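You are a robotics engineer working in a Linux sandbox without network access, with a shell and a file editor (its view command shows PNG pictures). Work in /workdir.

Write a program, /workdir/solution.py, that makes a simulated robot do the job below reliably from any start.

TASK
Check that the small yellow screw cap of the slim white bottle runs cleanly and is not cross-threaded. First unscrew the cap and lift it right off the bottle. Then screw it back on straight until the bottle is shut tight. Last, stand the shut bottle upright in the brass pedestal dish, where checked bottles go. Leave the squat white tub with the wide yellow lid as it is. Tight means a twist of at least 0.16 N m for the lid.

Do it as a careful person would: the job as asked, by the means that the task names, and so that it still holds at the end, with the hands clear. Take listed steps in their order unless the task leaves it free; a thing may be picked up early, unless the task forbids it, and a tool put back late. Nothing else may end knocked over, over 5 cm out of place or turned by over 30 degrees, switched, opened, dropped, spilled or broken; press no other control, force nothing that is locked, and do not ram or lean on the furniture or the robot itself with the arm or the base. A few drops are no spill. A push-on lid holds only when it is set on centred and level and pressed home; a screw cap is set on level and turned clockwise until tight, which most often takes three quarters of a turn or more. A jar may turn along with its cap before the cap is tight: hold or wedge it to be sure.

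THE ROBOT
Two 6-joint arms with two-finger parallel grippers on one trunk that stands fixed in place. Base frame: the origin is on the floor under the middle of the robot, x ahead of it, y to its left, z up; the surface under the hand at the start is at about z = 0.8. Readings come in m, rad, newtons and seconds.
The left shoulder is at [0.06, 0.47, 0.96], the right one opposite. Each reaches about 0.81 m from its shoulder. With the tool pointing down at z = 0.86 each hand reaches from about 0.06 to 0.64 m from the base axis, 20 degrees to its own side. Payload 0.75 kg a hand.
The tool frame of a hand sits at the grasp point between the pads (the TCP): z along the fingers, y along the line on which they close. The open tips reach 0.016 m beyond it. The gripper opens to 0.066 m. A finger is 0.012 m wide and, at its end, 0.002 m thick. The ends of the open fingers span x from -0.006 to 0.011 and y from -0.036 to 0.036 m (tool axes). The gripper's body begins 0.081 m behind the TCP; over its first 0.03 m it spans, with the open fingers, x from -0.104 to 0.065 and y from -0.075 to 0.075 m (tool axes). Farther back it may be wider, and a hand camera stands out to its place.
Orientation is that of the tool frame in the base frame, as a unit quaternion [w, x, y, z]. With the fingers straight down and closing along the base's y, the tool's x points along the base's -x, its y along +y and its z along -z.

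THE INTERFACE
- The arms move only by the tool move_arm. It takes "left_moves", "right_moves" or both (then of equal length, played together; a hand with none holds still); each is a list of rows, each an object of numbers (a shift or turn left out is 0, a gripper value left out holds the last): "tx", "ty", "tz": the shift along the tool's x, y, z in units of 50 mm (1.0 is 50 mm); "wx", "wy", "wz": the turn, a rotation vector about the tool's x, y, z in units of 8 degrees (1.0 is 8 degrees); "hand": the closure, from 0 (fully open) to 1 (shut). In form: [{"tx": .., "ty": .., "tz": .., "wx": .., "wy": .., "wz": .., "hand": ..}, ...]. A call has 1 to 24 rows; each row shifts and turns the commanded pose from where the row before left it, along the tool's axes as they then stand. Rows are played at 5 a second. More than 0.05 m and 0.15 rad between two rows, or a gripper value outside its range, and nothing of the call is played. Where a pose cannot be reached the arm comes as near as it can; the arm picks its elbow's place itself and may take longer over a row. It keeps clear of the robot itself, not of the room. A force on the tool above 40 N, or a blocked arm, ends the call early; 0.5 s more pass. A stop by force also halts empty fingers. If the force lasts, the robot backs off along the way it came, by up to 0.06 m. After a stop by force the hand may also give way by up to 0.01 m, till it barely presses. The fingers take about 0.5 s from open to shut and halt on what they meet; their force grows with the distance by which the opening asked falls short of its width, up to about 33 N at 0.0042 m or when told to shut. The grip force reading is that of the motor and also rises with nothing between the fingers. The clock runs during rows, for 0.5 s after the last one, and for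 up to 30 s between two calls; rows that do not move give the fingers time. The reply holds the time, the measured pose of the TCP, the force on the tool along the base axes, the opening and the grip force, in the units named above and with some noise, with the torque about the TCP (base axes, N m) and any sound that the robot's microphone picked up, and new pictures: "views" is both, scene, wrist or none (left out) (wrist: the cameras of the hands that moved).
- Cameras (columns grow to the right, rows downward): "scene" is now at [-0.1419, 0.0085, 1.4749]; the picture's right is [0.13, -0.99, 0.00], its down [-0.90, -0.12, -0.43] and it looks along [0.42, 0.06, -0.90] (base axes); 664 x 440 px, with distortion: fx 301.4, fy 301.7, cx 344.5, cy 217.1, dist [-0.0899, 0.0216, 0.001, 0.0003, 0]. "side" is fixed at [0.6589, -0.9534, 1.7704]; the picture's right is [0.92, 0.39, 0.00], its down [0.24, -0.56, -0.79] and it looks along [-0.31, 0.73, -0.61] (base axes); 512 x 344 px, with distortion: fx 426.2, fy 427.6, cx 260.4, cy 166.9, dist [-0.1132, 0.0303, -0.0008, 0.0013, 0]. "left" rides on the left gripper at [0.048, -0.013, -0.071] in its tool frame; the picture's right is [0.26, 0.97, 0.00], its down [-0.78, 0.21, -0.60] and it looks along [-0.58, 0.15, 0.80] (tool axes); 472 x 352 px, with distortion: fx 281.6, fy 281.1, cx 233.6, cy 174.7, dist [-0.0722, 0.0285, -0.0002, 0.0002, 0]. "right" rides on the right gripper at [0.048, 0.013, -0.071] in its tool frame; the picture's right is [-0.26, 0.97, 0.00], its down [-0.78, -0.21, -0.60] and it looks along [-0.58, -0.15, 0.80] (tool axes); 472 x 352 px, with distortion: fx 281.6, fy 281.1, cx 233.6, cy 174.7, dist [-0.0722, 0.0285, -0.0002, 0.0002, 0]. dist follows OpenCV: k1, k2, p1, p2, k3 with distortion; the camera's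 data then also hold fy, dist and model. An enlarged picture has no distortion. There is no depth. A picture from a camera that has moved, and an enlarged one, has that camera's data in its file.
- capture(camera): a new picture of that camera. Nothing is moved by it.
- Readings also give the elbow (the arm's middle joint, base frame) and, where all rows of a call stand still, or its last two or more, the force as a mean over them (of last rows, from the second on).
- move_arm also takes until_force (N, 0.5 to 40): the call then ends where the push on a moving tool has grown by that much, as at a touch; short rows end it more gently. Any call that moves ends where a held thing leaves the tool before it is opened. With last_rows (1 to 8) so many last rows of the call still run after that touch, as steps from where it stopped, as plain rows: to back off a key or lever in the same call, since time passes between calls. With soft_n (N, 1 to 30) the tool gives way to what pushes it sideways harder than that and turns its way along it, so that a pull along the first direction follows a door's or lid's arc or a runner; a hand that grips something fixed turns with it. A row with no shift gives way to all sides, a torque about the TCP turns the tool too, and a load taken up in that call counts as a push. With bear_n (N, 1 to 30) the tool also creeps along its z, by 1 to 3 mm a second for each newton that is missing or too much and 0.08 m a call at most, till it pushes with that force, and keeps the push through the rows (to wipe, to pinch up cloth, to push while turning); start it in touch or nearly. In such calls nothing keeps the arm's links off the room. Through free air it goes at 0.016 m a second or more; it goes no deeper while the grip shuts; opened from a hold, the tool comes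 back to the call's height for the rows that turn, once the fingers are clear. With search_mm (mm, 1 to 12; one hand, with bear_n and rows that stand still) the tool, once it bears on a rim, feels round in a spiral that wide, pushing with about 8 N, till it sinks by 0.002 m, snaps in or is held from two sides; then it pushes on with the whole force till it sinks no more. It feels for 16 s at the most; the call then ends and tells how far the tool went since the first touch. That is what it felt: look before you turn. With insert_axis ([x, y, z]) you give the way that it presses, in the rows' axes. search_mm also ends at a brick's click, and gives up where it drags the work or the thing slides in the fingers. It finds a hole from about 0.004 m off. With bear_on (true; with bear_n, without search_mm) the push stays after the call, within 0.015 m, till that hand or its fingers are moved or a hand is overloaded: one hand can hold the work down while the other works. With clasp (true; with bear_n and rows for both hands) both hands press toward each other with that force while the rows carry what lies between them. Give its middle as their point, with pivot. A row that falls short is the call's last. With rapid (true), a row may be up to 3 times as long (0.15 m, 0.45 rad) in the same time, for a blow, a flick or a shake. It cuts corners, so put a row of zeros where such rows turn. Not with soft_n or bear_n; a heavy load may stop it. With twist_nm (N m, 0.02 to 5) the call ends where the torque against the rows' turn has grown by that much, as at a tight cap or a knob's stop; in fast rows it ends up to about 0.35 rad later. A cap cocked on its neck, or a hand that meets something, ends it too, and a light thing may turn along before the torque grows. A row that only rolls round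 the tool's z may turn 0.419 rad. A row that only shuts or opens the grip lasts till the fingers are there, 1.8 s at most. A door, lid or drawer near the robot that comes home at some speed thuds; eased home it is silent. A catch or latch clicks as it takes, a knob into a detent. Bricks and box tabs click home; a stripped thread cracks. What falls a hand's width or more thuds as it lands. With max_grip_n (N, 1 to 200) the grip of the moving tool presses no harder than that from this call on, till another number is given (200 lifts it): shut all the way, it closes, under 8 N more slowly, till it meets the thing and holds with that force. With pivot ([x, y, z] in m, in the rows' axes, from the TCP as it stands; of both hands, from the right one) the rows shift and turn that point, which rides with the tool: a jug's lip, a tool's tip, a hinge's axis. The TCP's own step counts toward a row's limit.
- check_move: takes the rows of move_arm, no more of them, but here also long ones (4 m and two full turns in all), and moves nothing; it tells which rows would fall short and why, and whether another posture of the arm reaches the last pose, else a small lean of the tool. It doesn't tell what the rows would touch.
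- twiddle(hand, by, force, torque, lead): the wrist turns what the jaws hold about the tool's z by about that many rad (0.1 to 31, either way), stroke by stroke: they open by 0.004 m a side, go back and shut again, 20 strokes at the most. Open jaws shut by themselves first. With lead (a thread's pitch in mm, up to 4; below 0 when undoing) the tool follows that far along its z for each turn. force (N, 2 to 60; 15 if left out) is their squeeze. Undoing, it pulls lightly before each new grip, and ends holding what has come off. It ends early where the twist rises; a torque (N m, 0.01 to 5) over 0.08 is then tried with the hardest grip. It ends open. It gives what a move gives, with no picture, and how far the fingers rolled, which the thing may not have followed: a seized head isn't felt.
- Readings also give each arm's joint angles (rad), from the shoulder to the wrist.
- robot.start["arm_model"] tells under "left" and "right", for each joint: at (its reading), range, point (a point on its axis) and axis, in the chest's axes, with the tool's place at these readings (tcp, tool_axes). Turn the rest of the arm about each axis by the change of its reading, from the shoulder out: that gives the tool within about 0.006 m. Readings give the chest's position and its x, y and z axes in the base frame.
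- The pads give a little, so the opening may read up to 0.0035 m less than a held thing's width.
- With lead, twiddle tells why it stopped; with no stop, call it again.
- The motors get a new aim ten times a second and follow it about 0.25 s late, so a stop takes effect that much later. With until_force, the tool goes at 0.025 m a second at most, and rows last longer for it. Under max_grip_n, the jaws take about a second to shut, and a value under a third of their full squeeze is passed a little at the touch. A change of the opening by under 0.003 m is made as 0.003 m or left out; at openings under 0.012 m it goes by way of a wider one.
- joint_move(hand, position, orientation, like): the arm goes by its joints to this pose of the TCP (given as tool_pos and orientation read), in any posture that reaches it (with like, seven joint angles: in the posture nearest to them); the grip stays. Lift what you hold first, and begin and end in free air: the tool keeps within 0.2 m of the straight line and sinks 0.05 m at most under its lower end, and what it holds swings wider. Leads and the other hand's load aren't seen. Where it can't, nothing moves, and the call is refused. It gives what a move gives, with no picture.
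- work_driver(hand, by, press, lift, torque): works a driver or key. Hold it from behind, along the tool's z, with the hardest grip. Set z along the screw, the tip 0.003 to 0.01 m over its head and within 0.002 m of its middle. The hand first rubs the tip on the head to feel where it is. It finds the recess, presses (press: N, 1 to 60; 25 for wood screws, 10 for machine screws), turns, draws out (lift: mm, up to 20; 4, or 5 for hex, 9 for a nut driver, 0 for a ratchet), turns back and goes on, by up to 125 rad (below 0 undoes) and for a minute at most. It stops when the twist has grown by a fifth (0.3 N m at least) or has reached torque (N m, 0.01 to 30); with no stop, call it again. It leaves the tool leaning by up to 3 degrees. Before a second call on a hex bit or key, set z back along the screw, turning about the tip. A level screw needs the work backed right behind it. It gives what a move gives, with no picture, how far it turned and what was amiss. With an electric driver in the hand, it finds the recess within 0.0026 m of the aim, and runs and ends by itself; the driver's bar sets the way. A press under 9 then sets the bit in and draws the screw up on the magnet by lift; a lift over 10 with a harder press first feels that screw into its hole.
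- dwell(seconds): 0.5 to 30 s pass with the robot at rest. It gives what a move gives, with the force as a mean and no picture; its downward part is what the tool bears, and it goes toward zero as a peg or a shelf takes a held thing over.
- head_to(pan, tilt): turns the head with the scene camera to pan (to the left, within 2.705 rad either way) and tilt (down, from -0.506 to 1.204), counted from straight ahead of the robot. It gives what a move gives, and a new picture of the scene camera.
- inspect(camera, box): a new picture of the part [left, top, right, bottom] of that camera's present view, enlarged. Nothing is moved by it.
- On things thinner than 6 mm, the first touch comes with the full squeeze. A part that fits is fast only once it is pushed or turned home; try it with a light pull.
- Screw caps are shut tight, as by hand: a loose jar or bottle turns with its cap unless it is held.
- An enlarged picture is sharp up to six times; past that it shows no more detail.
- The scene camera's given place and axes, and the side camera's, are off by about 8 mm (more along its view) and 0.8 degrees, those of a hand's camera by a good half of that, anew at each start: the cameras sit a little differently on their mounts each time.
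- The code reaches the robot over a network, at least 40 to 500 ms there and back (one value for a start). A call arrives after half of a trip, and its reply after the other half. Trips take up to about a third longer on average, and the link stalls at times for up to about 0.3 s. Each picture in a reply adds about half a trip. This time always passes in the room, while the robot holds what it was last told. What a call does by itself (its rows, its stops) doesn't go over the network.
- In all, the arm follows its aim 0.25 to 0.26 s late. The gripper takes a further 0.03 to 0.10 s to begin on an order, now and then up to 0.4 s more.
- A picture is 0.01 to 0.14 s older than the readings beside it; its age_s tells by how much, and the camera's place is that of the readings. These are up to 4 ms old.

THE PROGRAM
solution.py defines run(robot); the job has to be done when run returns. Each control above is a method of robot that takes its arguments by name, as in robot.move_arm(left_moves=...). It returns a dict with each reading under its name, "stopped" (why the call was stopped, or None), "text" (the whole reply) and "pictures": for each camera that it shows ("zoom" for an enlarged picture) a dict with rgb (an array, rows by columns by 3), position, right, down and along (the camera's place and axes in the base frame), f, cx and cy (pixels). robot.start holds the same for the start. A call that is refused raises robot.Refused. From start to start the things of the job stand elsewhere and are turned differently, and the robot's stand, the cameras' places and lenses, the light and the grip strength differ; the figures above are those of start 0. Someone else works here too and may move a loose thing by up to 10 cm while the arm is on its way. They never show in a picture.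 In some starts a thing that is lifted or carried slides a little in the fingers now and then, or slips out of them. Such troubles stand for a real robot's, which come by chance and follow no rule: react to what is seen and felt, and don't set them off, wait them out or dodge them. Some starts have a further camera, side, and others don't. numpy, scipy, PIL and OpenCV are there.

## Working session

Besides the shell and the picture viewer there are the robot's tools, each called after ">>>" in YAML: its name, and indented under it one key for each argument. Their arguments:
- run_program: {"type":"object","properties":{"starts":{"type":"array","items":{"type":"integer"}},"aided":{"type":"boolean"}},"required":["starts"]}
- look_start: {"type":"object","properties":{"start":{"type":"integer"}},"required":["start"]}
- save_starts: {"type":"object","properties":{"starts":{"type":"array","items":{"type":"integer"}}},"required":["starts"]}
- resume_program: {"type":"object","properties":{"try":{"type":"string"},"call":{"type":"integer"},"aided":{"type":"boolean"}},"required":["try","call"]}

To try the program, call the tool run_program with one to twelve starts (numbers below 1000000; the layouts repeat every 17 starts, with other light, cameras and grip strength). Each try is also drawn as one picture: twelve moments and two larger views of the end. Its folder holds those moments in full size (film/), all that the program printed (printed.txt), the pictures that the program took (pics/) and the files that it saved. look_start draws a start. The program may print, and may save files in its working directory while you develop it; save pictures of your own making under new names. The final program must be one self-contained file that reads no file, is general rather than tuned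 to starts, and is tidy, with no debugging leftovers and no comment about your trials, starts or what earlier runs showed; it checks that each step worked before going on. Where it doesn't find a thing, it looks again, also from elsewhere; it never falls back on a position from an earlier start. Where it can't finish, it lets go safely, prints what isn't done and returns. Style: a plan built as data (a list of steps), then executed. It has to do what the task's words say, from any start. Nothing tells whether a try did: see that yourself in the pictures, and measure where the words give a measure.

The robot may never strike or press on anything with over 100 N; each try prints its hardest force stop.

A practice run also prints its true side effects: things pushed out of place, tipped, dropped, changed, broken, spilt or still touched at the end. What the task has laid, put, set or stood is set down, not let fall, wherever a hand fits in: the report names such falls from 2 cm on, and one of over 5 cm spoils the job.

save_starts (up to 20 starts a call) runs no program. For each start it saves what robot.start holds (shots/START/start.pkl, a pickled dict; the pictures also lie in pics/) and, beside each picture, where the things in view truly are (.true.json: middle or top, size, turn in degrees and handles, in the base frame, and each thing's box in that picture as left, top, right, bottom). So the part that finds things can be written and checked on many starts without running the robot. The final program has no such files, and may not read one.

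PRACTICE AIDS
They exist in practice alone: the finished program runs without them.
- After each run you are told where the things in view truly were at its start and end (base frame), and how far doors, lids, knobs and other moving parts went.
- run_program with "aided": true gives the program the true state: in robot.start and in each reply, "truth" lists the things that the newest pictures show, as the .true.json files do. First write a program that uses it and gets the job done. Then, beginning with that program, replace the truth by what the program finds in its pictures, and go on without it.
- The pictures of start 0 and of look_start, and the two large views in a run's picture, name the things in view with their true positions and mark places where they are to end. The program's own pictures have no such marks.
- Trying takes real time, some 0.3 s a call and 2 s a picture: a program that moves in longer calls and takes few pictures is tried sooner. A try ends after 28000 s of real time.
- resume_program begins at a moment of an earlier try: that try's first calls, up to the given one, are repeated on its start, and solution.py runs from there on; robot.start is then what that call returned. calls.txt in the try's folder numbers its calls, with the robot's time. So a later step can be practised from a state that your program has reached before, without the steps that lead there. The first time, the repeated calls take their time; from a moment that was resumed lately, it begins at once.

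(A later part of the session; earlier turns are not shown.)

```bash
cd /workdir/dev; ls; wc -l p*_*.py; cat p3_arm.py
```

```text
__pycache__
bottle.pkl
build.sh
calib_bottle.py
calib_fingers.py
core.py
core018.py
core022.py
ctx.sh
dbg.py
desc.py
devrun.py
e1.py
e2.py
e3.py
e4.py
ed.py
exp1.py
fingers.pkl
fits.py
knock.py
lib0.py
m.py
p1_geom.py
p2_vision.py
p3_arm.py
p4_plan.py
p5_job.py
p5_old.txt
plantest.py
plot.py
replay.py
seat.py
show.py
slides.py
spy.py
stub.py
sumr.py
t1.py
t2.py
t3.py
t4.py
t5.py
t6.py
t7.py
t8.py
vis0.py
  182 p1_geom.py
  356 p2_vision.py
  295 p3_arm.py
  121 p4_plan.py
  476 p5_job.py
 1430 total


# ---------------------------------------------------------------- the robot

class Rig:
    """The robot's controls and its latest readings."""

    def __init__(self, robot):
        self.robot = robot
        self.readings = robot.start

    def call(self, control, **arguments):
        try:
            reply = getattr(self.robot, control)(**arguments)
        except self.robot.Refused as refusal:
            raise Changed(f"the robot refused {control}: {refusal}") from refusal
        if "left_tool_pos" in reply:
            self.readings = reply
        return reply

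    def enlarge(self, camera, wide, point, half):
        """An enlarged view of what lies within half of a point of the wide view."""
        extent = wide.size / 2 * np.clip(2 * half * wide.focal[1] / wide.local(point)[2] / wide.size[1], 0.1, 1)
        middle = np.clip(wide.project(point), extent, wide.size - extent)
        box = [int(round(edge)) for edge in (*(middle - extent), *(middle + extent))]
        return View(self.call("inspect", camera=camera, box=box)["pictures"]["zoom"], wide.pose)


class Arm:
    """One arm.  Its poses are those of the readings; aim is the pose that it was last told to take."""

    def __init__(self, rig, hand):
        self.rig, self.hand = rig, hand
        self.aim = self.pose
        self.lens = View(rig.readings["pictures"][hand])
        self.mount = np.linalg.inv(self.pose) @ self.lens.pose
        self.droop = np.eye(3)
        self.parked = False

    def reading(self, name):
        return np.array(self.rig.readings[f"{self.hand}_{name}"])

    @property
    def pose(self):
        return frame(Rotation.from_quat(np.roll(self.reading("orientation"), -1)).as_matrix(), self.reading("tool_pos"))

    @property
    def waist(self):
        return about_z(MIRROR[self.hand] * self.reading("joint angles")[0])

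    @property
    def skew(self):
        """The turn from the tool as it is read to the tool as it truly is: the droop, which swings with the arm."""
        return self.waist @ self.droop @ self.waist.T

    @property
    def true_pose(self):
        return frame(self.skew @ self.pose[:3, :3], self.pose[:3, 3])

    @property
    def joints(self):
        return solve(self.hand, self.pose, np.delete(self.reading("joint angles"), 2))

    @property
    def roll(self):
        """How far the wrist is turned clockwise from its middle."""
        return self.joints[5] * MIRROR[self.hand]

    @property
    def width(self):
        return float(self.reading("gripper_width"))

    @property
    def holds(self):
        """Whether the shut fingers have something between them."""
        return self.width > 0.012

    @property
    def twist(self):
        """How hard the hand is turning clockwise, as seen from behind it."""
        return -float(self.reading("moment") @ self.pose[:3, 2])

    def order(self, control, **arguments):
        """Tells whether the arm could follow the order to its end; a stop on the way is raised."""
        reply = self.rig.call(control, **arguments)
        if reply["stopped"] or "would meet" in reply["text"]:
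            self.aim = self.resting()
            why = reply["stopped"] or "about to meet the robot itself"
            raise Changed(f"the {self.hand} arm was {why.split(';')[0]}")
        return "out of reach" not in reply["text"]

    def play(self, rows, **options):
        return all(self.order("move_arm", **{f"{self.hand}_moves": rows[first:first + 24]}, **options)
                   for first in range(0, len(rows), 24))

    def jump(self, goal, like=np.zeros(6)):
        """Take the aim to goal joint by joint, in the posture nearest to like."""
        self.parked = False
        self.order("joint_move", hand=self.hand, position=goal[:3, 3].tolist(),
                   orientation=np.roll(Rotation.from_matrix(goal[:3, :3]).as_quat(), 1).tolist(),
                   like=np.insert(solve(self.hand, goal, like), 2, 0).tolist())
        self.aim = goal

    def move(self, goal, stride=0.02, rest=0):
        """Shift the aim to goal in even rows, then stand still for rest rows.

        Rows can fall short where the wrist is straight; the joints themselves then go the rest of the way.
        """
        start, self.aim, self.parked = self.aim, goal, False
        count = int(max(norm(goal[:3, 3] - start[:3, 3]) / stride, miss(frame(start[:3, :3]), frame(goal[:3, :3])) / 0.006)) + 1
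        path = [arc(self.hand, start, goal, k / count) for k in range(count + 1)]
        steps = [np.linalg.inv(before) @ after for before, after in zip(path, path[1:])]
        rows = [np.append(step[:3, 3] / 0.05, turn_of(step[:3, :3]) / np.radians(8)).tolist() for step in steps]
        if not self.play([dict(zip(("tx", "ty", "tz", "wx", "wy", "wz"), row)) for row in rows] + [{}] * rest):
            self.aim = self.resting()
            self.jump(goal, self.joints)

    def grip(self, width, force=200):
        self.play([{"hand": 1 - width / OPEN}], max_grip_n=force)

    def roll_to(self, roll):
        half_way = frame(about_z((roll - self.roll) / 2))
        for _ in range(2):
            self.move(self.aim @ half_way)

    def raised(self, pose, rise):
        """The pose straight above, or above and toward the shoulder if the arm is too short for that."""
        pose = shifted(pose, rise * UP)
        inward = -0.005 * heading(bearing(self.hand, pose[:3, 3]))
        while norm(wrist_of(self.hand, pose)) > 0.56:
            pose = shifted(pose, inward)
        return pose

    def rise_to(self, height):
        if self.pose[2, 3] < height:
            self.move(self.raised(self.aim, height - self.pose[2, 3]))

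    def park(self):
        """Go up and out of the head camera's way, pointing down."""
        self.rise_to(1.03)
        self.jump(frame(pointing(0, DOWN), shoulder(self.hand) + (0.24, -0.03 * MIRROR[self.hand], 0.14)))
        self.droop, self.parked = np.eye(3), True

    def slack(self, q):
        """How far friction and weight leave each joint beyond its aim, after it rose and after it fell."""
        elbow, _, pose = links(self.hand, q)
        outward = heading(MIRROR[self.hand] * q[0])
        load = pose[:3, 3] - 0.15 * pose[:3, 2]
        levers = [abs((load - joint) @ outward) for joint in (shoulder(self.hand), elbow)]
        return (np.array([-2, 2.5, 1, -2, -2, -3]) / 1000,
                np.array([2, 3 + 75 * levers[0], 48 * levers[1], 2, 3, 3]) / 1000)

    def aim_for(self, goal):
        """The aim that should bring the joints to rest at goal."""
        if norm(wrist_of(self.hand, goal)) > UPPER_ARM + FOREARM - 0.002:
            raise Changed(f"the {self.hand} hand cannot reach its place")
        q = self.joints
        wanted = solve(self.hand, goal, q)
        low, high = self.slack(wanted)
        lag, way = q - solve(self.hand, self.aim, q), wanted - q
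        near = np.abs(way) < 0.03
        low, high = np.where(near, np.minimum(lag, low), low), np.where(near, np.maximum(lag, high), high)
        idle = np.abs(way) < np.array([0.8, 0.8, 1, 2.5, 1.5, 6]) / 1000
        return links(self.hand, wanted - np.where(idle, lag, np.where(way > 0, low, high)))[2]

    def resting(self, share=0.5, pose=None):
        """The aim that keeps the tool at its pose, or at another: ready to sink at share 0, to rise at share 1."""
        q = self.joints if pose is None else solve(self.hand, pose, self.joints)
        low, high = self.slack(q)
        return links(self.hand, q - low - (high - low) * np.array([0.5, share, 0.5, 0.5, 0.5, 0.5]))[2]

    def reach(self, goal, within=0.004, stride=0.02, tries=4):
        """Bring the reading of the tool to goal in spite of the joints' friction."""
        for _ in range(tries):
            self.move(self.aim_for(goal), stride, rest=3)
            if miss(self.pose, goal) < within:
                break

    def descend(self, goal, heights):
        """Come straight down through these heights above goal; tells whether something stopped the hand."""
        self.move(self.aim_for(shifted(goal, heights[0] * UP)))
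        self.move(self.aim_for(shifted(goal, heights[1] * UP)), rest=2)
        lag = self.pose[:3, 3] - self.aim[:3, 3]
        for height in heights[2:]:
            self.move(frame(self.aim[:3, :3], goal[:3, 3] + height * UP - lag), rest=3)
            stalled = self.pose[2, 3] > goal[2, 3] + height + (0.0022 if height < 0.008 else 0.005)
            if stalled and self.reading("ft_force")[2] > 9:
                return True
            lag = (lag + self.pose[:3, 3] - self.aim[:3, 3]) / 2
        return False

    def look(self, point, half):
        """An enlarged view round a point from the hand's camera."""
        self.lens.pose = self.true_pose @ self.mount
        return self.rig.enlarge(self.hand, self.lens, point, half)

    def plumb(self, seen, axis=UP):
        """Learn the hand's droop from a thing whose true axis is known; gives the thing's corrected pose."""
        spin = swing(seen[:3, 2], axis)
        self.droop = self.waist.T @ spin @ self.skew @ self.waist
        return nudged(seen, np.append(np.zeros(3), turn_of(spin)), self.pose[:3, 3])

    def calibrate(self):
        """Find how the camera truly sits on the hand, from its view of the fingertips."""
        mounts = []
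        for width in (0.03, 0.048, OPEN):
            self.grip(width)
            self.lens.pose = self.mount
            mounts.append(find_mount(self.rig.enlarge(self.hand, self.lens, 0.005 * UP, 0.045), self.width))
        mounts = [mount for mount in mounts if mount is not None]
        if not mounts:
            raise Failed(f"the {self.hand} camera does not show its fingers")
        self.mount = min(mounts, key=lambda mount: sum(miss(mount, other) for other in mounts))


Thing = namedtuple("Thing", "name patch find face half radius height")
THE_BOTTLE = Thing("bottle", (yellow, 0.128, 0, 0.014), find_bottle, 0.05, 0.1, 0.024, 0.136)
THE_DISH = Thing("dish", (brass, 0.072, 0, 0.06), find_dish, 0.07, 0.11, 0.066, 0.079)
THE_TUB = Thing("tub", (yellow, 0.051, 0.026, 0.036), find_tub, 0.05, 0.08, 0.036, 0.053)
THE_LOAD = THE_BOTTLE._replace(find=find_carried, face=0.01)
THINGS = (THE_BOTTLE, THE_DISH, THE_TUB)


class Head:
    """The scene camera, and where the things stand on the bench as far as it has seen."""

    GAZES = ((0.0, 0.9), (0.45, 0.9), (-0.45, 0.9), (0.0, 0.7), (0.0, 1.1))

    def __init__(self, rig):
        self.rig = rig
        self.picture = self.wide = None
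        self.offset = np.zeros(3)
        self.places = {}

    def gaze(self, pan, tilt):
        self.picture = self.rig.call("head_to", pan=pan, tilt=tilt)["pictures"]["scene"]
        self.correct(np.zeros(3))

    def correct(self, shift):
        """Allow for the camera showing everything off by shift."""
        self.offset = self.offset + shift
        self.places = {thing: place + shift for thing, place in self.places.items()}
        self.wide = View(self.picture, shifted(View(self.picture).pose, self.offset))

    def see(self, thing, foot):
        """The pose of a thing whose foot is about there, taking the height of the foot as known; or None."""
        view = self.rig.enlarge("scene", self.wide, foot + thing.height / 2 * UP, thing.half)
        seen = thing.find(view, frame(origin=foot))
        if seen is None:
            return None
        face = apply(seen, thing.face * UP)
        return shifted(seen, view.on_level(face, face[2] + foot[2] - seen[2, 3]) - face)

    def see_fallen(self):
        """The pose of the bottle if it looks more as if it lay on its side than as if it stood, else None."""
        standing, fallen = [], []
        for place in sightings(self.wide, yellow, BODY_RADIUS, 0, 0.014, count=4):
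            cap = place + BODY_RADIUS * UP
            view = self.rig.enlarge("scene", self.wide, cap, 0.15)
            foot = view.on_level(cap, BENCH + CAP_MIDDLE) - CAP_MIDDLE * UP
            standing.append(best_bottle(view, [frame(origin=foot)], 0.04, 0.02))
            fallen.append(best_bottle(view, [lying(heading(k * np.pi / 10), CAP_MIDDLE, cap) for k in range(20)],
                                      (0.02, 0.02, 0.15), 0.02))
        merit, seen = max(fallen, key=lambda rated: rated[0])
        if merit <= max(rated[0] for rated in standing):
            return None
        return lying(seen[:3, 2], 0.07, self.wide.on_level(apply(seen, 0.07 * UP), BENCH + BODY_RADIUS))

    def spot(self, thing):
        """Look for a thing where it last stood, then wherever something looks like it; tells whether it was seen."""
        seen = self.see(thing, self.places[thing]) if thing in self.places else None
        if seen is None:
            self.picture = self.rig.call("capture", camera="scene")["pictures"]["scene"]
            self.correct(np.zeros(3))
            for place in sightings(self.wide, *thing.patch, count=4):
                seen = self.see(thing, place)
                if seen is not None:
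                    break
        if seen is not None:
            self.places[thing] = seen[:3, 3]
        return seen is not None

    def survey(self, things=THINGS):
        """Find things, turning the head about for those that are not seen at once."""
        for gaze in self.GAZES:
            self.gaze(*gaze)
            things = [thing for thing in things if not self.spot(thing)]
            if not things:
                return
        raise Failed("not found on the bench: " + ", ".join(thing.name for thing in things))

    def moved(self, things):
        """Look again at things that may be hidden; tells whether one of them is seen to have moved."""
        before = dict(self.places)
        return any([self.spot(thing) and norm(self.places[thing] - before[thing]) > 0.012 for thing in things])
```

```bash
cd /workdir/dev; cat p5_job.py
```

```text
# ---------------------------------------------------------------- the job

ROLL_END, LEAD = 2.8, 0.003 / (2 * np.pi)
SNUG, FIRM, TIGHT, JAMMED = 0.07, 0.18, 0.25, 0.7
PROBES = [(0, 0)] * 2 + [(radius * np.cos(angle), radius * np.sin(angle))
                         for radius, count in ((0.0008, 5), (0.0017, 9))
                         for angle in np.arange(count) * 4 * np.pi / count]
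SEARCHES = ((0.15, 0.045, 0.06), (0.11, 0.03, 0.05), (0.085, 0.012, 0.03))  # field of view, doubt of place and of tilt
SLIDES, BY_THE_TOP = np.array([0, 0.012, 0.024, 0.036]), 0.142
SET_DOWN = np.append([0.022, 0.014], np.arange(0.011, -0.02, -0.002))


class Job:
    """The steps of the job and what they hand on to each other."""

    def __init__(self, robot):
        self.rig = Rig(robot)
        self.head = Head(self.rig)
        self.arms = {hand: Arm(self.rig, hand) for hand in HANDS}
        self.front = None           # the bench's front edge
        self.lean = UP              # the axis of the bottle as it stands
        self.holder = None          # the arm that has the bottle
        self.grip = None            # how it has it
        self.in_hand = None         # the bottle's pose in that arm's tool frame
        self.sag = None             # by how much that arm reads heights too high
        self.capper = None          # the arm that works the cap
        self.axis = None            # the foot of the bottle as that arm reads it
        self.shut_height = None     # the height of that foot, seen with the cap tight
        self.on_neck = None         # that arm's pose with the cap's rim on the neck
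        self.hub = None             # that arm's pose at the start of a stroke
        self.bottle_up = self.cap_up = False
        self.shunned = Counter()    # how often a hand and grip have come to nothing
        self.mishaps = 0

    @property
    def bottle(self):
        return self.head.places[THE_BOTTLE]

    @property
    def seat(self):
        return self.head.places[THE_DISH] + DISH_SEAT * UP

    @property
    def obstacles(self):
        return {thing: self.head.places[thing] for thing in (THE_DISH, THE_TUB)}

    @property
    def held(self):
        """The pose of the bottle in the holding hand."""
        return self.holder.true_pose @ self.in_hand

    def get_ready(self):
        for arm in self.arms.values():
            arm.rise_to(1.1)
        for arm in self.arms.values():
            arm.park()
            arm.calibrate()

    def look_round(self):
        """Find the things; after a mishap the bottle may have to be stood up first."""
        if self.mishaps and self.front is not None:
            self.head.survey([THE_DISH, THE_TUB])
            fallen = self.head.see_fallen()
            if fallen is not None:
                self.right_bottle(fallen)
        self.head.survey()
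        if self.front is None:
            self.front = bench_front(self.head.wide, min(place[0] for place in self.head.places.values()))

    # -- handling the bottle

    def grasp(self, arm, grip):
        """Take the bottle from the side, looking at it afresh from each stop on the way in."""
        self.shunned[arm.hand, grip] += 1
        bottle = frame(swing(UP, self.lean), self.bottle)
        *stops, last = approach(grip)
        for stop, (half, within, tilt) in zip(stops, SEARCHES):
            for _ in range(3):
                arm.reach(stance(arm.hand, foot_of(bottle, grip.height), *stop, arm.skew))
                if stop is stops[0] and self.head.moved(THINGS):
                    raise Changed("something on the bench has been moved")
                seen = find_bottle(arm.look(apply(bottle, 0.07 * UP), half), bottle, within, tilt)
                if seen is None or miss(seen, bottle) > 1.5 * within + 0.015:
                    if stop is not stops[-1] or self.head.moved([THE_BOTTLE]):
                        raise Changed("the bottle is not where it stood")
                    break
                expected, bottle = bottle, arm.plumb(seen, self.lean)
                self.head.correct((bottle[:3, 3] - self.bottle) * LEVEL)
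                if miss(seen, expected) < 0.6 * within:
                    break
        arm.reach(stance(arm.hand, foot_of(bottle, grip.height), *last, arm.skew), within=0.002, stride=0.01)
        self.holder, self.grip, self.sag = arm, grip, bottle[2, 3] - self.bottle[2]
        self.close_on(bottle)
        self.shunned[arm.hand, grip] -= 1

    def right_bottle(self, bottle):
        """Take the fallen bottle from above, turn it upright in the air and stand it on a free place."""
        picks = righting_costs(bottle, self.obstacles, self.shunned)
        place = cheapest(free_places(apply(bottle, 0.07 * UP), self.obstacles, self.front),
                         lambda place: best_carrier(picks, place, self.obstacles)[0])
        if place is None:
            raise Failed("the bottle has fallen where no hand can get at it")
        _, hand, grip = best_carrier(picks, place, self.obstacles)
        arm = self.arms[hand]
        self.shunned[hand, grip] += 1
        arm.jump(arm.raised(astride(hand, bottle, RIGHTING_STOPS[0], grip.height, grip.pitch), 0.1))
        for back, (half, within, _) in zip(RIGHTING_STOPS, SEARCHES):
            arm.reach(astride(hand, bottle, back, grip.height, grip.pitch))
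            seen = find_bottle(arm.look(apply(bottle, 0.07 * UP), half), bottle, within, 0.08)
            if seen is None or miss(seen, bottle) > 1.5 * within + 0.015:
                raise Changed("the fallen bottle is not where it lay")
            bottle = lying(seen[:3, 2], grip.height, apply(seen, grip.height * UP))
        arm.reach(astride(hand, bottle, RIGHTING_STOPS[-1], grip.height, grip.pitch), within=0.002, stride=0.01)
        self.holder, self.grip, self.sag = arm, grip, 0
        self.close_on(seen)
        self.bottle_up = True
        arm.rise_to(1.0)
        arm.roll_to(0)
        for pitch in (np.radians(60), grip.pitch):
            arm.move(stance(hand, place, 0, 0.22, pitch, grip.veer))
        self.sight_bottle()
        self.put_down_at(place)

    def close_on(self, bottle):
        """Shut the holding hand gently on the bottle that stands between its fingers, then hard."""
        arm = self.holder
        arm.grip(0, force=8)
        arm.move(arm.resting(0.15))
        arm.grip(0)
        if abs(arm.width - self.grip.width) > 0.004:
            raise Changed("the fingers did not close on the bottle")
        self.in_hand = np.linalg.inv(arm.true_pose) @ bottle
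        self.sight_bottle()

    def sight_bottle(self):
        """See how the bottle now sits between the fingers, where it may have slid; tells whether it was seen."""
        arm = self.holder
        if not arm.holds:
            raise Changed("the bottle has slipped out of the hand")
        by_body, height = arm.width > BODY_WIDTH - 0.006, np.linalg.inv(self.in_hand)[2, 3]
        if not by_body and height < 0.1:
            self.in_hand = self.in_hand @ frame(origin=(height - BY_THE_TOP) * UP)
        view = arm.look(apply(self.held, 0.07 * UP), 0.085)
        fits = [fit(view, BOTTLE, self.held @ frame(origin=slide * UP), arm.pose[:3, 3], 0.005, 0.07, (48, 12))
                for slide in (-SLIDES if by_body else SLIDES)]
        seen, (body, _, _) = fits[np.argmax([shares @ (0.7, 0.05, 0.25) for _, shares in fits] - 4 * SLIDES)]
        if body > 0.45:
            self.in_hand = np.linalg.inv(arm.true_pose) @ seen
        return body > 0.45

    def upright_at(self, place, height):
        """The holding hand's pose that has the bottle upright with its foot at that place and height."""
        arm = self.holder
        true_axes = swing(self.held[:3, 2], UP) @ arm.true_pose[:3, :3]
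        axes = arm.skew.T @ true_axes
        spin = about_z(bearing(arm.hand, place) + self.grip.veer - np.arctan2(axes[1, 2], axes[0, 2]))
        return frame(spin @ axes, np.append(place[:2], height + self.sag) - spin @ true_axes @ self.in_hand[:3, 3])

    def carry_to(self, place, height, stride=0.02):
        self.bottle_up = True
        self.holder.reach(self.upright_at(place, height), stride=stride, tries=2)
        self.sight_bottle()

    def set_down(self, place):
        """Lower the held bottle until something bears it."""
        self.carry_to(place, place[2] + 0.03, stride=0.012)
        if not self.holder.descend(self.upright_at(place, place[2]), SET_DOWN):
            raise Changed("nothing bears the bottle where it should stand")
        self.holder.move(self.holder.resting(0.15))
        self.head.places[THE_BOTTLE] = np.append(self.held[:2, 3], place[2])
        self.bottle_up, self.lean = False, UP

    def put_down_at(self, place):
        self.carry_to(place, CRUISE)
        self.set_down(place)
        self.let_go()

    def carrier(self, foot, target):
        return best_carrier(pick_costs(foot, self.obstacles, self.shunned), target, self.obstacles)

    def pick_up(self, target):
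        cost, hand, grip = self.carrier(self.bottle, target)
        if cost == np.inf:
            raise Changed("no hand can take the bottle where it has to go")
        self.grasp(self.arms[hand], grip)
        self.carry_to(self.held[:3, 3], CRUISE, stride=0.012)

    def make_room(self, cost_at):
        """Stand the bottle elsewhere if that makes what comes next much easier."""
        picks = pick_costs(self.bottle, self.obstacles, self.shunned)
        place = cheapest(free_places(self.bottle, self.obstacles, self.front),
                         lambda place: best_carrier(picks, place, self.obstacles)[0], cost_at,
                         limit=cost_at(self.bottle) - MOVING_COST)
        if place is not None:
            self.pick_up(place)
            if self.head.moved([THE_DISH, THE_TUB]):
                raise Changed("something on the bench has been moved")
            self.put_down_at(place)
            self.look_round()

    def hold_bottle(self):
        self.make_room(lambda place: best_roles(place, self.obstacles, self.shunned)[0]
                       + min(self.carrier(place, self.seat)[0], MOVING_COST + 2))
        cost, holder, grip, capper = best_roles(self.bottle, self.obstacles, self.shunned)
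        if cost == np.inf:
            raise Changed("the hands cannot both get at the bottle")
        self.capper = self.arms[capper]
        self.grasp(self.arms[holder], grip)

    def lift_bottle(self):
        self.make_room(lambda place: self.carrier(place, self.seat)[0])
        self.pick_up(self.seat)

    def sight_dish(self):
        """Look at the dish again, and let the head camera learn its offset from the bottle in the hand."""
        self.head.spot(THE_DISH)
        foot = self.held[:3, 3] - self.sag * UP
        seen = self.head.see(THE_LOAD, foot)
        if seen is not None and norm(seen[:3, 3] - foot) < 0.025:
            self.head.correct((foot - seen[:3, 3]) * LEVEL)
        if awkwardness(self.holder.hand, self.seat, delivery(self.grip, self.seat), self.obstacles) == np.inf:
            raise Changed("the hand that has the bottle cannot get at the dish")

    def bring_to_dish(self):
        self.head.spot(THE_DISH)
        for height in (CRUISE, self.seat[2] + 0.025):
            for _ in range(4):
                aimed_at = self.seat
                self.carry_to(aimed_at, height)
                self.sight_dish()
                if norm(self.seat - aimed_at) < 0.012:
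                    break
            else:
                raise Changed("the dish does not keep its place")

    def stand_in_dish(self):
        """The bowl slopes, so a bottle that is set off its middle leans toward the middle once it is let go."""
        arm, middle = self.holder, self.seat
        for allowed in np.radians([3, 3, 4, 5, 7]):
            self.set_down(middle)
            arm.grip(OPEN)
            arm.play([{}] * 3)
            if not self.sight_bottle() or angle_between(self.held[:3, 2], UP) < allowed:
                return
            bottle = self.held
            middle = np.append(apply(bottle, 0.04 * UP)[:2], middle[2])
            arm.reach(frame(arm.pose[:3, :3], apply(bottle, self.grip.height * UP)), within=0.002, stride=0.01)
            self.close_on(bottle)
        raise Changed("the bottle does not stand straight in the dish")

    def check_dish(self):
        self.head.survey([THE_DISH])
        seen = self.head.see(THE_BOTTLE, self.seat)
        if seen is None or norm(seen[:3, 3] - self.seat) > 0.02:
            raise Changed("the bottle is not seen standing in the dish")
        if angle_between(seen[:3, 2], UP) > np.radians(7):
            self.lean = seen[:3, 2]
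            raise Changed("the bottle leans in the dish")

    # -- handling the cap

    def above(self, height, roll):
        """The cap hand's pose on the bottle's axis."""
        return stance(self.capper.hand, self.axis, 0, height, DOWN, 0, self.capper.skew) @ frame(about_z(roll))

    def take_cap(self, roll, heights):
        """Line the cap hand up with the bottle, looking from each height on the way down, and grip the cap."""
        arm = self.capper
        arm.roll_to(roll)
        for height in heights:
            arm.reach(self.above(height, roll), within=0.0015, stride=0.01, tries=2)
            view = arm.look(self.axis + 0.1 * UP, 0.03 + (height - 0.09) / 2)
            seen = find_bottle(view, frame(origin=self.axis), 0.04, 0.05)
            if seen is None:
                raise Changed("the cap hand does not see the bottle")
            self.axis = foot_of(arm.plumb(seen), CAP_MIDDLE)
        arm.reach(self.above(CAP_GRIP, roll), within=0.0008, stride=0.006)
        arm.move(arm.resting())
        arm.grip(0)
        if abs(arm.width - CAP_WIDTH) > 0.003:
            raise Changed("the fingers did not close on the cap")
        self.hub = arm.pose

    def regrip(self, roll):
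        self.capper.move(self.capper.resting())
        self.capper.grip(0.042)
        self.take_cap(roll, [CAP_GRIP + 0.004])

    def spin(self, angle, share=0.5, rise=0.0):
        """Turn the cap clockwise by an angle, following its thread and leaning up or down by share and rise."""
        arm = self.capper
        axes = swing(arm.pose[:3, 2], self.hub[:3, 2]) @ arm.pose[:3, :3]
        on_hub = arm.resting(share, frame(axes, np.append(self.hub[:2, 3], arm.pose[2, 3])))
        arm.move(shifted(on_hub @ frame(about_z(angle)), (rise - LEAD * angle) * UP))

    def grip_cap(self):
        arm = self.capper
        self.axis = np.append(self.held[:2, 3], BENCH)
        arm.grip(0.046)
        arm.move(shifted(self.above(CAP_LOOK + 0.04, 0), -0.06 * heading(bearing(arm.hand, self.axis))), stride=0.03)
        self.take_cap(ROLL_END, [CAP_LOOK, 0.165, 0.145])
        self.shut_height = self.axis[2]

    def unscrew(self):
        """Turn the cap with a light upward pull, stroke by stroke, until it rises faster than its thread."""
        arm = self.capper
        for end in (-0.3, -ROLL_END, -ROLL_END, -ROLL_END, -ROLL_END):
            start = arm.pose[2, 3] - self.holder.pose[2, 3]
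            for left in np.arange(arm.roll - end, 0.1, -0.5):
                self.spin(-min(left, 0.5), share=1, rise=0.0015)
            if arm.pose[2, 3] - self.holder.pose[2, 3] - start > 0.0055:
                return
            self.regrip(ROLL_END)
        raise Changed("the cap does not come loose")

    def sight_neck(self):
        """Find the cap hand's pose that would set the cap level on the middle of the neck."""
        arm = self.capper
        tool = arm.true_pose
        view = arm.look((tool[:3, 3] + self.axis + 0.115 * UP) / 2, 0.055)
        guess = frame(swing(UP, -tool[:3, 2]), tool[:3, 3] + CAP_GRIP * tool[:3, 2])
        cap, (cap_share,) = fit(view, CAP, guess, apply(guess, CAP.middle), 0.004, 0.06, (40, 10))
        bottle, (body, mouth) = fit(view, OPEN_BOTTLE, frame(origin=self.axis), self.axis + NECK_TOP * UP, 0.003, 0.015)
        if not arm.holds or cap_share < 0.4:
            raise Failed("the cap is no longer in the hand")
        if body < 0.35 or mouth < 0.35:
            raise Failed("the open neck is not to be seen")
        self.axis, rim = foot_of(bottle, NECK_TOP), apply(cap, CAP_RIM * UP)
        change = np.append(self.axis + NECK_TOP * UP - rim, turn_of(swing(cap[:3, 2], UP)))
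        self.on_neck = nudged(arm.pose, change, rim)

    def lift_cap(self):
        arm = self.capper
        self.axis[2], self.cap_up = self.shut_height, True
        for height in (0.155, 0.195):
            arm.reach(frame(arm.pose[:3, :3], np.append(arm.pose[:2, 3], self.axis[2] + height)), stride=0.005, tries=1)
        self.sight_neck()
        if arm.pose[2, 3] - self.on_neck[2, 3] < 0.025:
            raise Failed("the cap is not clear of the bottle")

    def seat_cap(self):
        """Lower the cap gently, again and again about the middle of the neck, until it goes over its rim."""
        arm = self.capper
        for count, offset in enumerate(PROBES * 2):
            if count % 4 == 0:
                arm.reach(shifted(self.on_neck, 0.02 * UP), within=0.002, stride=0.01, tries=2)
                self.sight_neck()
            arm.descend(shifted(self.on_neck, (*offset, 0)), (0.015, 0.009, 0.006, 0.0035, 0.0015, -0.0045))
            if arm.pose[2, 3] < self.on_neck[2, 3] - 0.0023:
                break
        else:
            raise Failed("the cap does not go over the neck")
        self.cap_up = False
        for _ in range(8):
            before = arm.pose[2, 3]
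            arm.move(shifted(arm.resting(0), -0.004 * UP), rest=2)
            if before - arm.pose[2, 3] < 0.0005:
                break
        self.hub = arm.pose
        if self.on_neck[2, 3] - arm.pose[2, 3] < 0.009 or angle_between(arm.true_pose[:3, 2], -UP) > np.radians(4):
            self.regrip(-ROLL_END)

    def tighten(self):
        """Turn the cap home in short strokes; the twist is counted from what it takes to turn it freely."""
        arm = self.capper
        twists, excess, turned = [0.06] * 3, [0], 0
        while min(excess[-2:]) < TIGHT and min(excess[-12:]) < FIRM:
            if turned > 20:
                raise Changed("the cap turns but does not get tight")
            if arm.roll > ROLL_END - 0.05:
                self.regrip(-ROLL_END / 2)
            before = arm.roll
            self.spin(0.18 if excess[-1] < SNUG else 0.07, share=0, rise=-0.002)
            turned += arm.roll - before
            twists.append(arm.twist)
            excess.append(arm.twist - np.median(twists))
        if turned < 2.5 or max(excess) > JAMMED:
            raise Changed("the cap binds before it is down")

    # -- letting go

    def let_go(self):
        """Put down what is held in the air, open the hands, draw them back and park them."""
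        if self.cap_up and self.capper.holds:
            self.lay_cap_down()
        if self.bottle_up and self.holder.holds:
            self.stand_bottle_down()
        self.bottle_up = self.cap_up = False
        for arm in sorted(self.arms.values(), key=lambda arm: arm is self.holder):
            if not arm.parked:
                arm.move(arm.resting())
                arm.grip(OPEN)
                arm.reach(shifted(arm.pose, 0.008 * UP - 0.045 * arm.true_pose[:3, 2]), stride=0.01, tries=1)
                arm.park()

    def clear(self):
        """Let go after a mishap, bearing with further ones."""
        for _ in range(2):
            with suppress(Changed):
                return self.let_go()
        self.let_go()

    def nearest_place(self, arm, stops, obstacles):
        place = cheapest(free_places(arm.pose[:3, 3], obstacles, self.front),
                         lambda place: awkwardness(arm.hand, place, stops(place), obstacles))
        if place is None:
            raise Failed("there is no free place within reach")
        return place

    def stand_bottle_down(self):
        """Stand the held bottle where it was taken from if it is still over that place, else on a free one."""
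        self.sight_bottle()
        place = self.bottle
        if norm((self.held[:3, 3] - place)[:2]) > 0.02:
            self.carry_to(self.held[:3, 3], CRUISE)
            self.head.moved([THE_DISH, THE_TUB])
            place = self.nearest_place(self.holder, lambda place: delivery(self.grip, place), self.obstacles)
            self.carry_to(place, CRUISE)
        self.set_down(place)

    def lay_cap_down(self):
        arm = self.capper
        obstacles = {**self.obstacles, THE_BOTTLE._replace(radius=0.1): self.bottle}
        place = self.nearest_place(arm, lambda place: [(0, height, DOWN, 0) for height in (0.015, CAP_LOOK)], obstacles)
        for goal in (self.axis + CAP_LOOK * UP, place + CAP_LOOK * UP, place + 0.05 * UP):
            arm.reach(frame(arm.pose[:3, :3], goal))
        arm.descend(frame(arm.pose[:3, :3], place + 0.02 * UP), SET_DOWN)


Step = namedtuple("Step", "name action back")
PLAN = [  # back: how many steps before this one the work begins again when things have changed
    Step("get the hands and their cameras ready", Job.get_ready, 0),
    Step("find the bottle, the dish and the tub", Job.look_round, 0),
    Step("take hold of the bottle", Job.hold_bottle, 1),
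    Step("grip the cap", Job.grip_cap, 2),
    Step("unscrew the cap", Job.unscrew, 3),
    Step("lift the cap right off", Job.lift_cap, 4),
    Step("set the cap back on straight", Job.seat_cap, 5),
    Step("screw the cap tight", Job.tighten, 6),
    Step("let go of the shut bottle", Job.let_go, 0),
    Step("look at the bench again", Job.look_round, 0),
    Step("pick the bottle up", Job.lift_bottle, 1),
    Step("bring it over the dish", Job.bring_to_dish, 2),
    Step("stand it upright in the dish", Job.stand_in_dish, 3),
    Step("take the hands clear", Job.let_go, 0),
    Step("check that it stands there", Job.check_dish, 5),
]
RETRIES = 10


def run(robot):
    job = Job(robot)
    index = 0
    try:
        while index < len(PLAN):
            step = PLAN[index]
            try:
                step.action(job)
                index += 1
            except Changed as change:
                job.mishaps += 1
                if job.mishaps > RETRIES:
                    raise
                print(f"Could not {step.name}: {change}. Trying again.")
                index -= step.back
                job.clear()
    except Failed as failure:
        print(f"Stopped: {failure}. Not done: " + "; ".join(step.name for step in PLAN[index:]) + ".")
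        try:
            job.clear()
        except Failed as trouble:
            print(f"The hands are not clear: {trouble}.")
        return
    print("Done: the cap was off, is back on tight, and the bottle stands in the dish.")
```

```bash
cd /workdir/dev; cat desc.py ctx.sh; sh ctx.sh 029_start33 'STEP.*stand it upright' 0 32 170
```

```text
import sys,glob,re,pickle,numpy as np
import core as C, replay
for d in sys.argv[1:]:
  for d in sorted(glob.glob(f'/workdir/runs/{d}')):
    run=d.split('/')[-1]
    try: log=replay.load(run)
    except OSError: continue
    A=list(replay.aims(log))
    for line in open(d+'/out.txt'):
        m=re.match(r'(\d+)\s+descend (\w+) \[(.*?)\] (\w) .* w(\d+)',line)
        if not m or int(m[5])<40: continue
        n=int(m[1]); h={'l':'left','r':'right'}[m[4]]
        k=n-1
        while log[k-1]['call']=='move_arm': k-=1
        z=[(A[i][0]['last'][h+'_tool_pos'][2],A[i][1][h][2,3],A[i][0]['T']['bottle']['centre'][2],A[i][0]['last'][h+'_ft_force'][2]) for i in range(k,n)]
        print(run,n,m[2],m[3].split()[-1],'| z/lag/Fz',' '.join('%.1f/%.0f/%.0f'%((a-z[-1][0])*1e3,(a-b)*1e3,f) for a,b,c,f in z),'| B %.0f'%(z[-1][2]*1e3))
#!/bin/sh
# ctx.sh RUN pattern before after
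grep -v 'fit .*scene\|  spot' /workdir/runs/$1/out.txt | awk '/ fit /{k=$2; if(k==p){held=$0;next}} {if(held){print held;held=""}} / fit /{p=$2;held=$0;next} {print}' | grep -E -B$3 -A$4 -- "$2" | cut -c1-${5:-185}
STEP 189 stand it upright in the dish t268
191  reach [0.2 -0.5 -1.6] r t273 p (433.3 106.7 964.3) dp (-0.1 0.8 -42.6) q6 0.01 tw -0.02 w47.4 B (440 105 976) y-34 t4 C (445 106 1037) y-158 t4
   fit 192 right BOTTLE d [0.6 -0. -1.1] at [439.7 108.8 844.3] tilt [-3.1 1. ] [0.46 0.25 0.37]
 held True w47 [434.5 109.6 887.7] tilt [0.1 0. ] grip at -83.7 true foot-seat [-22.4 -8.1 49.7] tilt 4 dish [457. 112. 838.]
210  descend False [ 0.6  1.4 -13.8] r t302 p (434.7 109.2 922.8) dp (0.1 0.7 -0.3) q6 -0.01 tw 0.04 w47.4 B (443 106 934) y-34 t3 C (447 107 995) y-158 t3
PRINT Could not stand it upright in the dish: nothing bears the bottle where it should stand. Trying again.
   fit 211 right BOTTLE d [0.1 -0.6 -0.5] at [443. 112.8 803. ] tilt [-5.2 -0.7] [0.55 0.33 0.38]
 held True w47 [436. 111.6 846.5] tilt [0. 0.4] grip at -83.4 true foot-seat [-18.4 -7.1  6.7] tilt 3 dish [457. 112. 839.]
213  reach [1. 0.6 0.1] r t307 p (435.6 109.3 991.4) dp (0 1.3 -46.4) q6 -0.00 tw 0.07 w47.4 B (442 107 1003) y-33 t4 C (446 108 1064) y-157 t4
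   fit 214 right BOTTLE d [2.5 1.4 -0.4] at [444.1 113.4 871.8] tilt [-3.8 0.1] [0.47 0.37 0.37]
 held True w47 [439.3 113.2 912.1] tilt [-1.2 -0.1] grip at -86.4 true foot-seat [-15.4 -5.1 76.7] tilt 4 dish [453. 111. 838.]
 spot dish True [0.4312 0.11  0.8  ] offset [-32.1 13.6  0. ]
 spot tub True [0.4167 -0.4214 0.8  ] offset [-32.1 13.6  0. ]
 place [0.3788 -0.18  0.8  ]
217  reach [0.6 1.3 -3.4] r t313 p (376.7 -181.7 991) dp (0.4 2.2 -15.4) q6 -0.00 tw 0.07 w47.4 B (383 -187 1000) y-50 t5 C (388 -188 1061) y-174 t5
   fit 218 right BOTTLE d [-1.1 -0.8 2.3] at [382.3 -179.8 871. ] tilt [-3.8 0.4] [0.58 0.74 0.35]
 held True w47 [376.4 -179.3 914.4] tilt [1.3 -0. ] grip at -83.6 true foot-seat [-75.4 -296.9  73.7] tilt 5 dish [453. 111. 838.]
219  reach [0.5 -0.2 0. ] r t317 p (377.7 -182.6 906.6) dp (-0.6 -0.2 -1.9) q6 0.05 tw -0.08 w47.4 B (387 -192 916) y-52 t3 C (390 -192 977) y-176 t3
   fit 220 right BOTTLE d [1.  0.5 -0.4] at [384.4 -178.9 786.7] tilt [-3.7 -0.3] [0.61 0.73 0.33]
 held True w47 [379.5 -178.4 829.6] tilt [-0.2 -1.3] grip at -84.1 true foot-seat [-69.3 -303.  -11.4] tilt 4 dish [453. 111. 838.]
238  descend False [ 0.  -0.2 -18.6] r t346 p (377.3 -182.5 858.5) dp (-1.9 -1.1 -2.2) q6 0.02 tw -0.05 w47.4 B (388 -193 868) y-51 t4 C (392 -192 928) y-176 t4
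   fit 239 right BOTTLE d [1.1 0.4 0.1] at [383.6 -180.8 738.6] tilt [-3.4 0.7] [0.48 0.58 0.33]
 held True w47 [378.8 -180.2 781.2] tilt [0. 0.1] grip at -84.3 true foot-seat [-69.4 -305.1 -58.3] tilt 4 dish [453. 111. 838.]
241  reach [0.1 0.3 -0.5] r t352 p (377.4 -182.3 991.8) dp (-1.7 -2.3 -22) q6 0.00 tw -0.09 w47.4 B (383 -187 1001) y-50 t4 C (387 -188 1062) y-174 t4
   fit 242 right BOTTLE d [1.5 0.9 0. ] at [385.3 -178.9 871.7] tilt [-4.3 -0.1] [0.36 0.58 0.34]
 held True w47 [378.3 -180.4 915.5] tilt [0.6 0.4] grip at -83.4 true foot-seat [-74.4 -296.9  74.7] tilt 4 dish [453. 111. 838.]
 spot dish True [0.4321 0.1105 0.8  ] offset [-32.1 13.6  0. ]
 spot tub True [0.4161 -0.4209 0.8  ] offset [-32.1 13.6  0. ]
 place [0.3788 -0.18  0.8  ]
245  reach [0.5 0.5 1.7] r t355 p (377.6 -181.9 993) dp (1.1 0.4 -15.1) q6 0.01 tw 0.06 w47.4 B (383 -187 1002) y-50 t3 C (387 -188 1063) y-174 t3
   fit 246 right BOTTLE d [0.4 0.1 -1.4] at [381.3 -180.9 872.3] tilt [-1.3 1.4] [0.38 0.31 0.33]
 held True w47 [379.1 -179.5 916.9] tilt [0.3 0.1] grip at -83.2 true foot-seat [-73.3 -296.9  75.6] tilt 3 dish [453. 111. 838.]
247  reach [0.1 0.2 0.2] r t359 p (377.1 -182.3 906.3) dp (-1 0.2 -1.7) q6 0.04 tw -0.04 w47.4 B (386 -191 915) y-51 t3 C (389 -192 976) y-175 t3
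```

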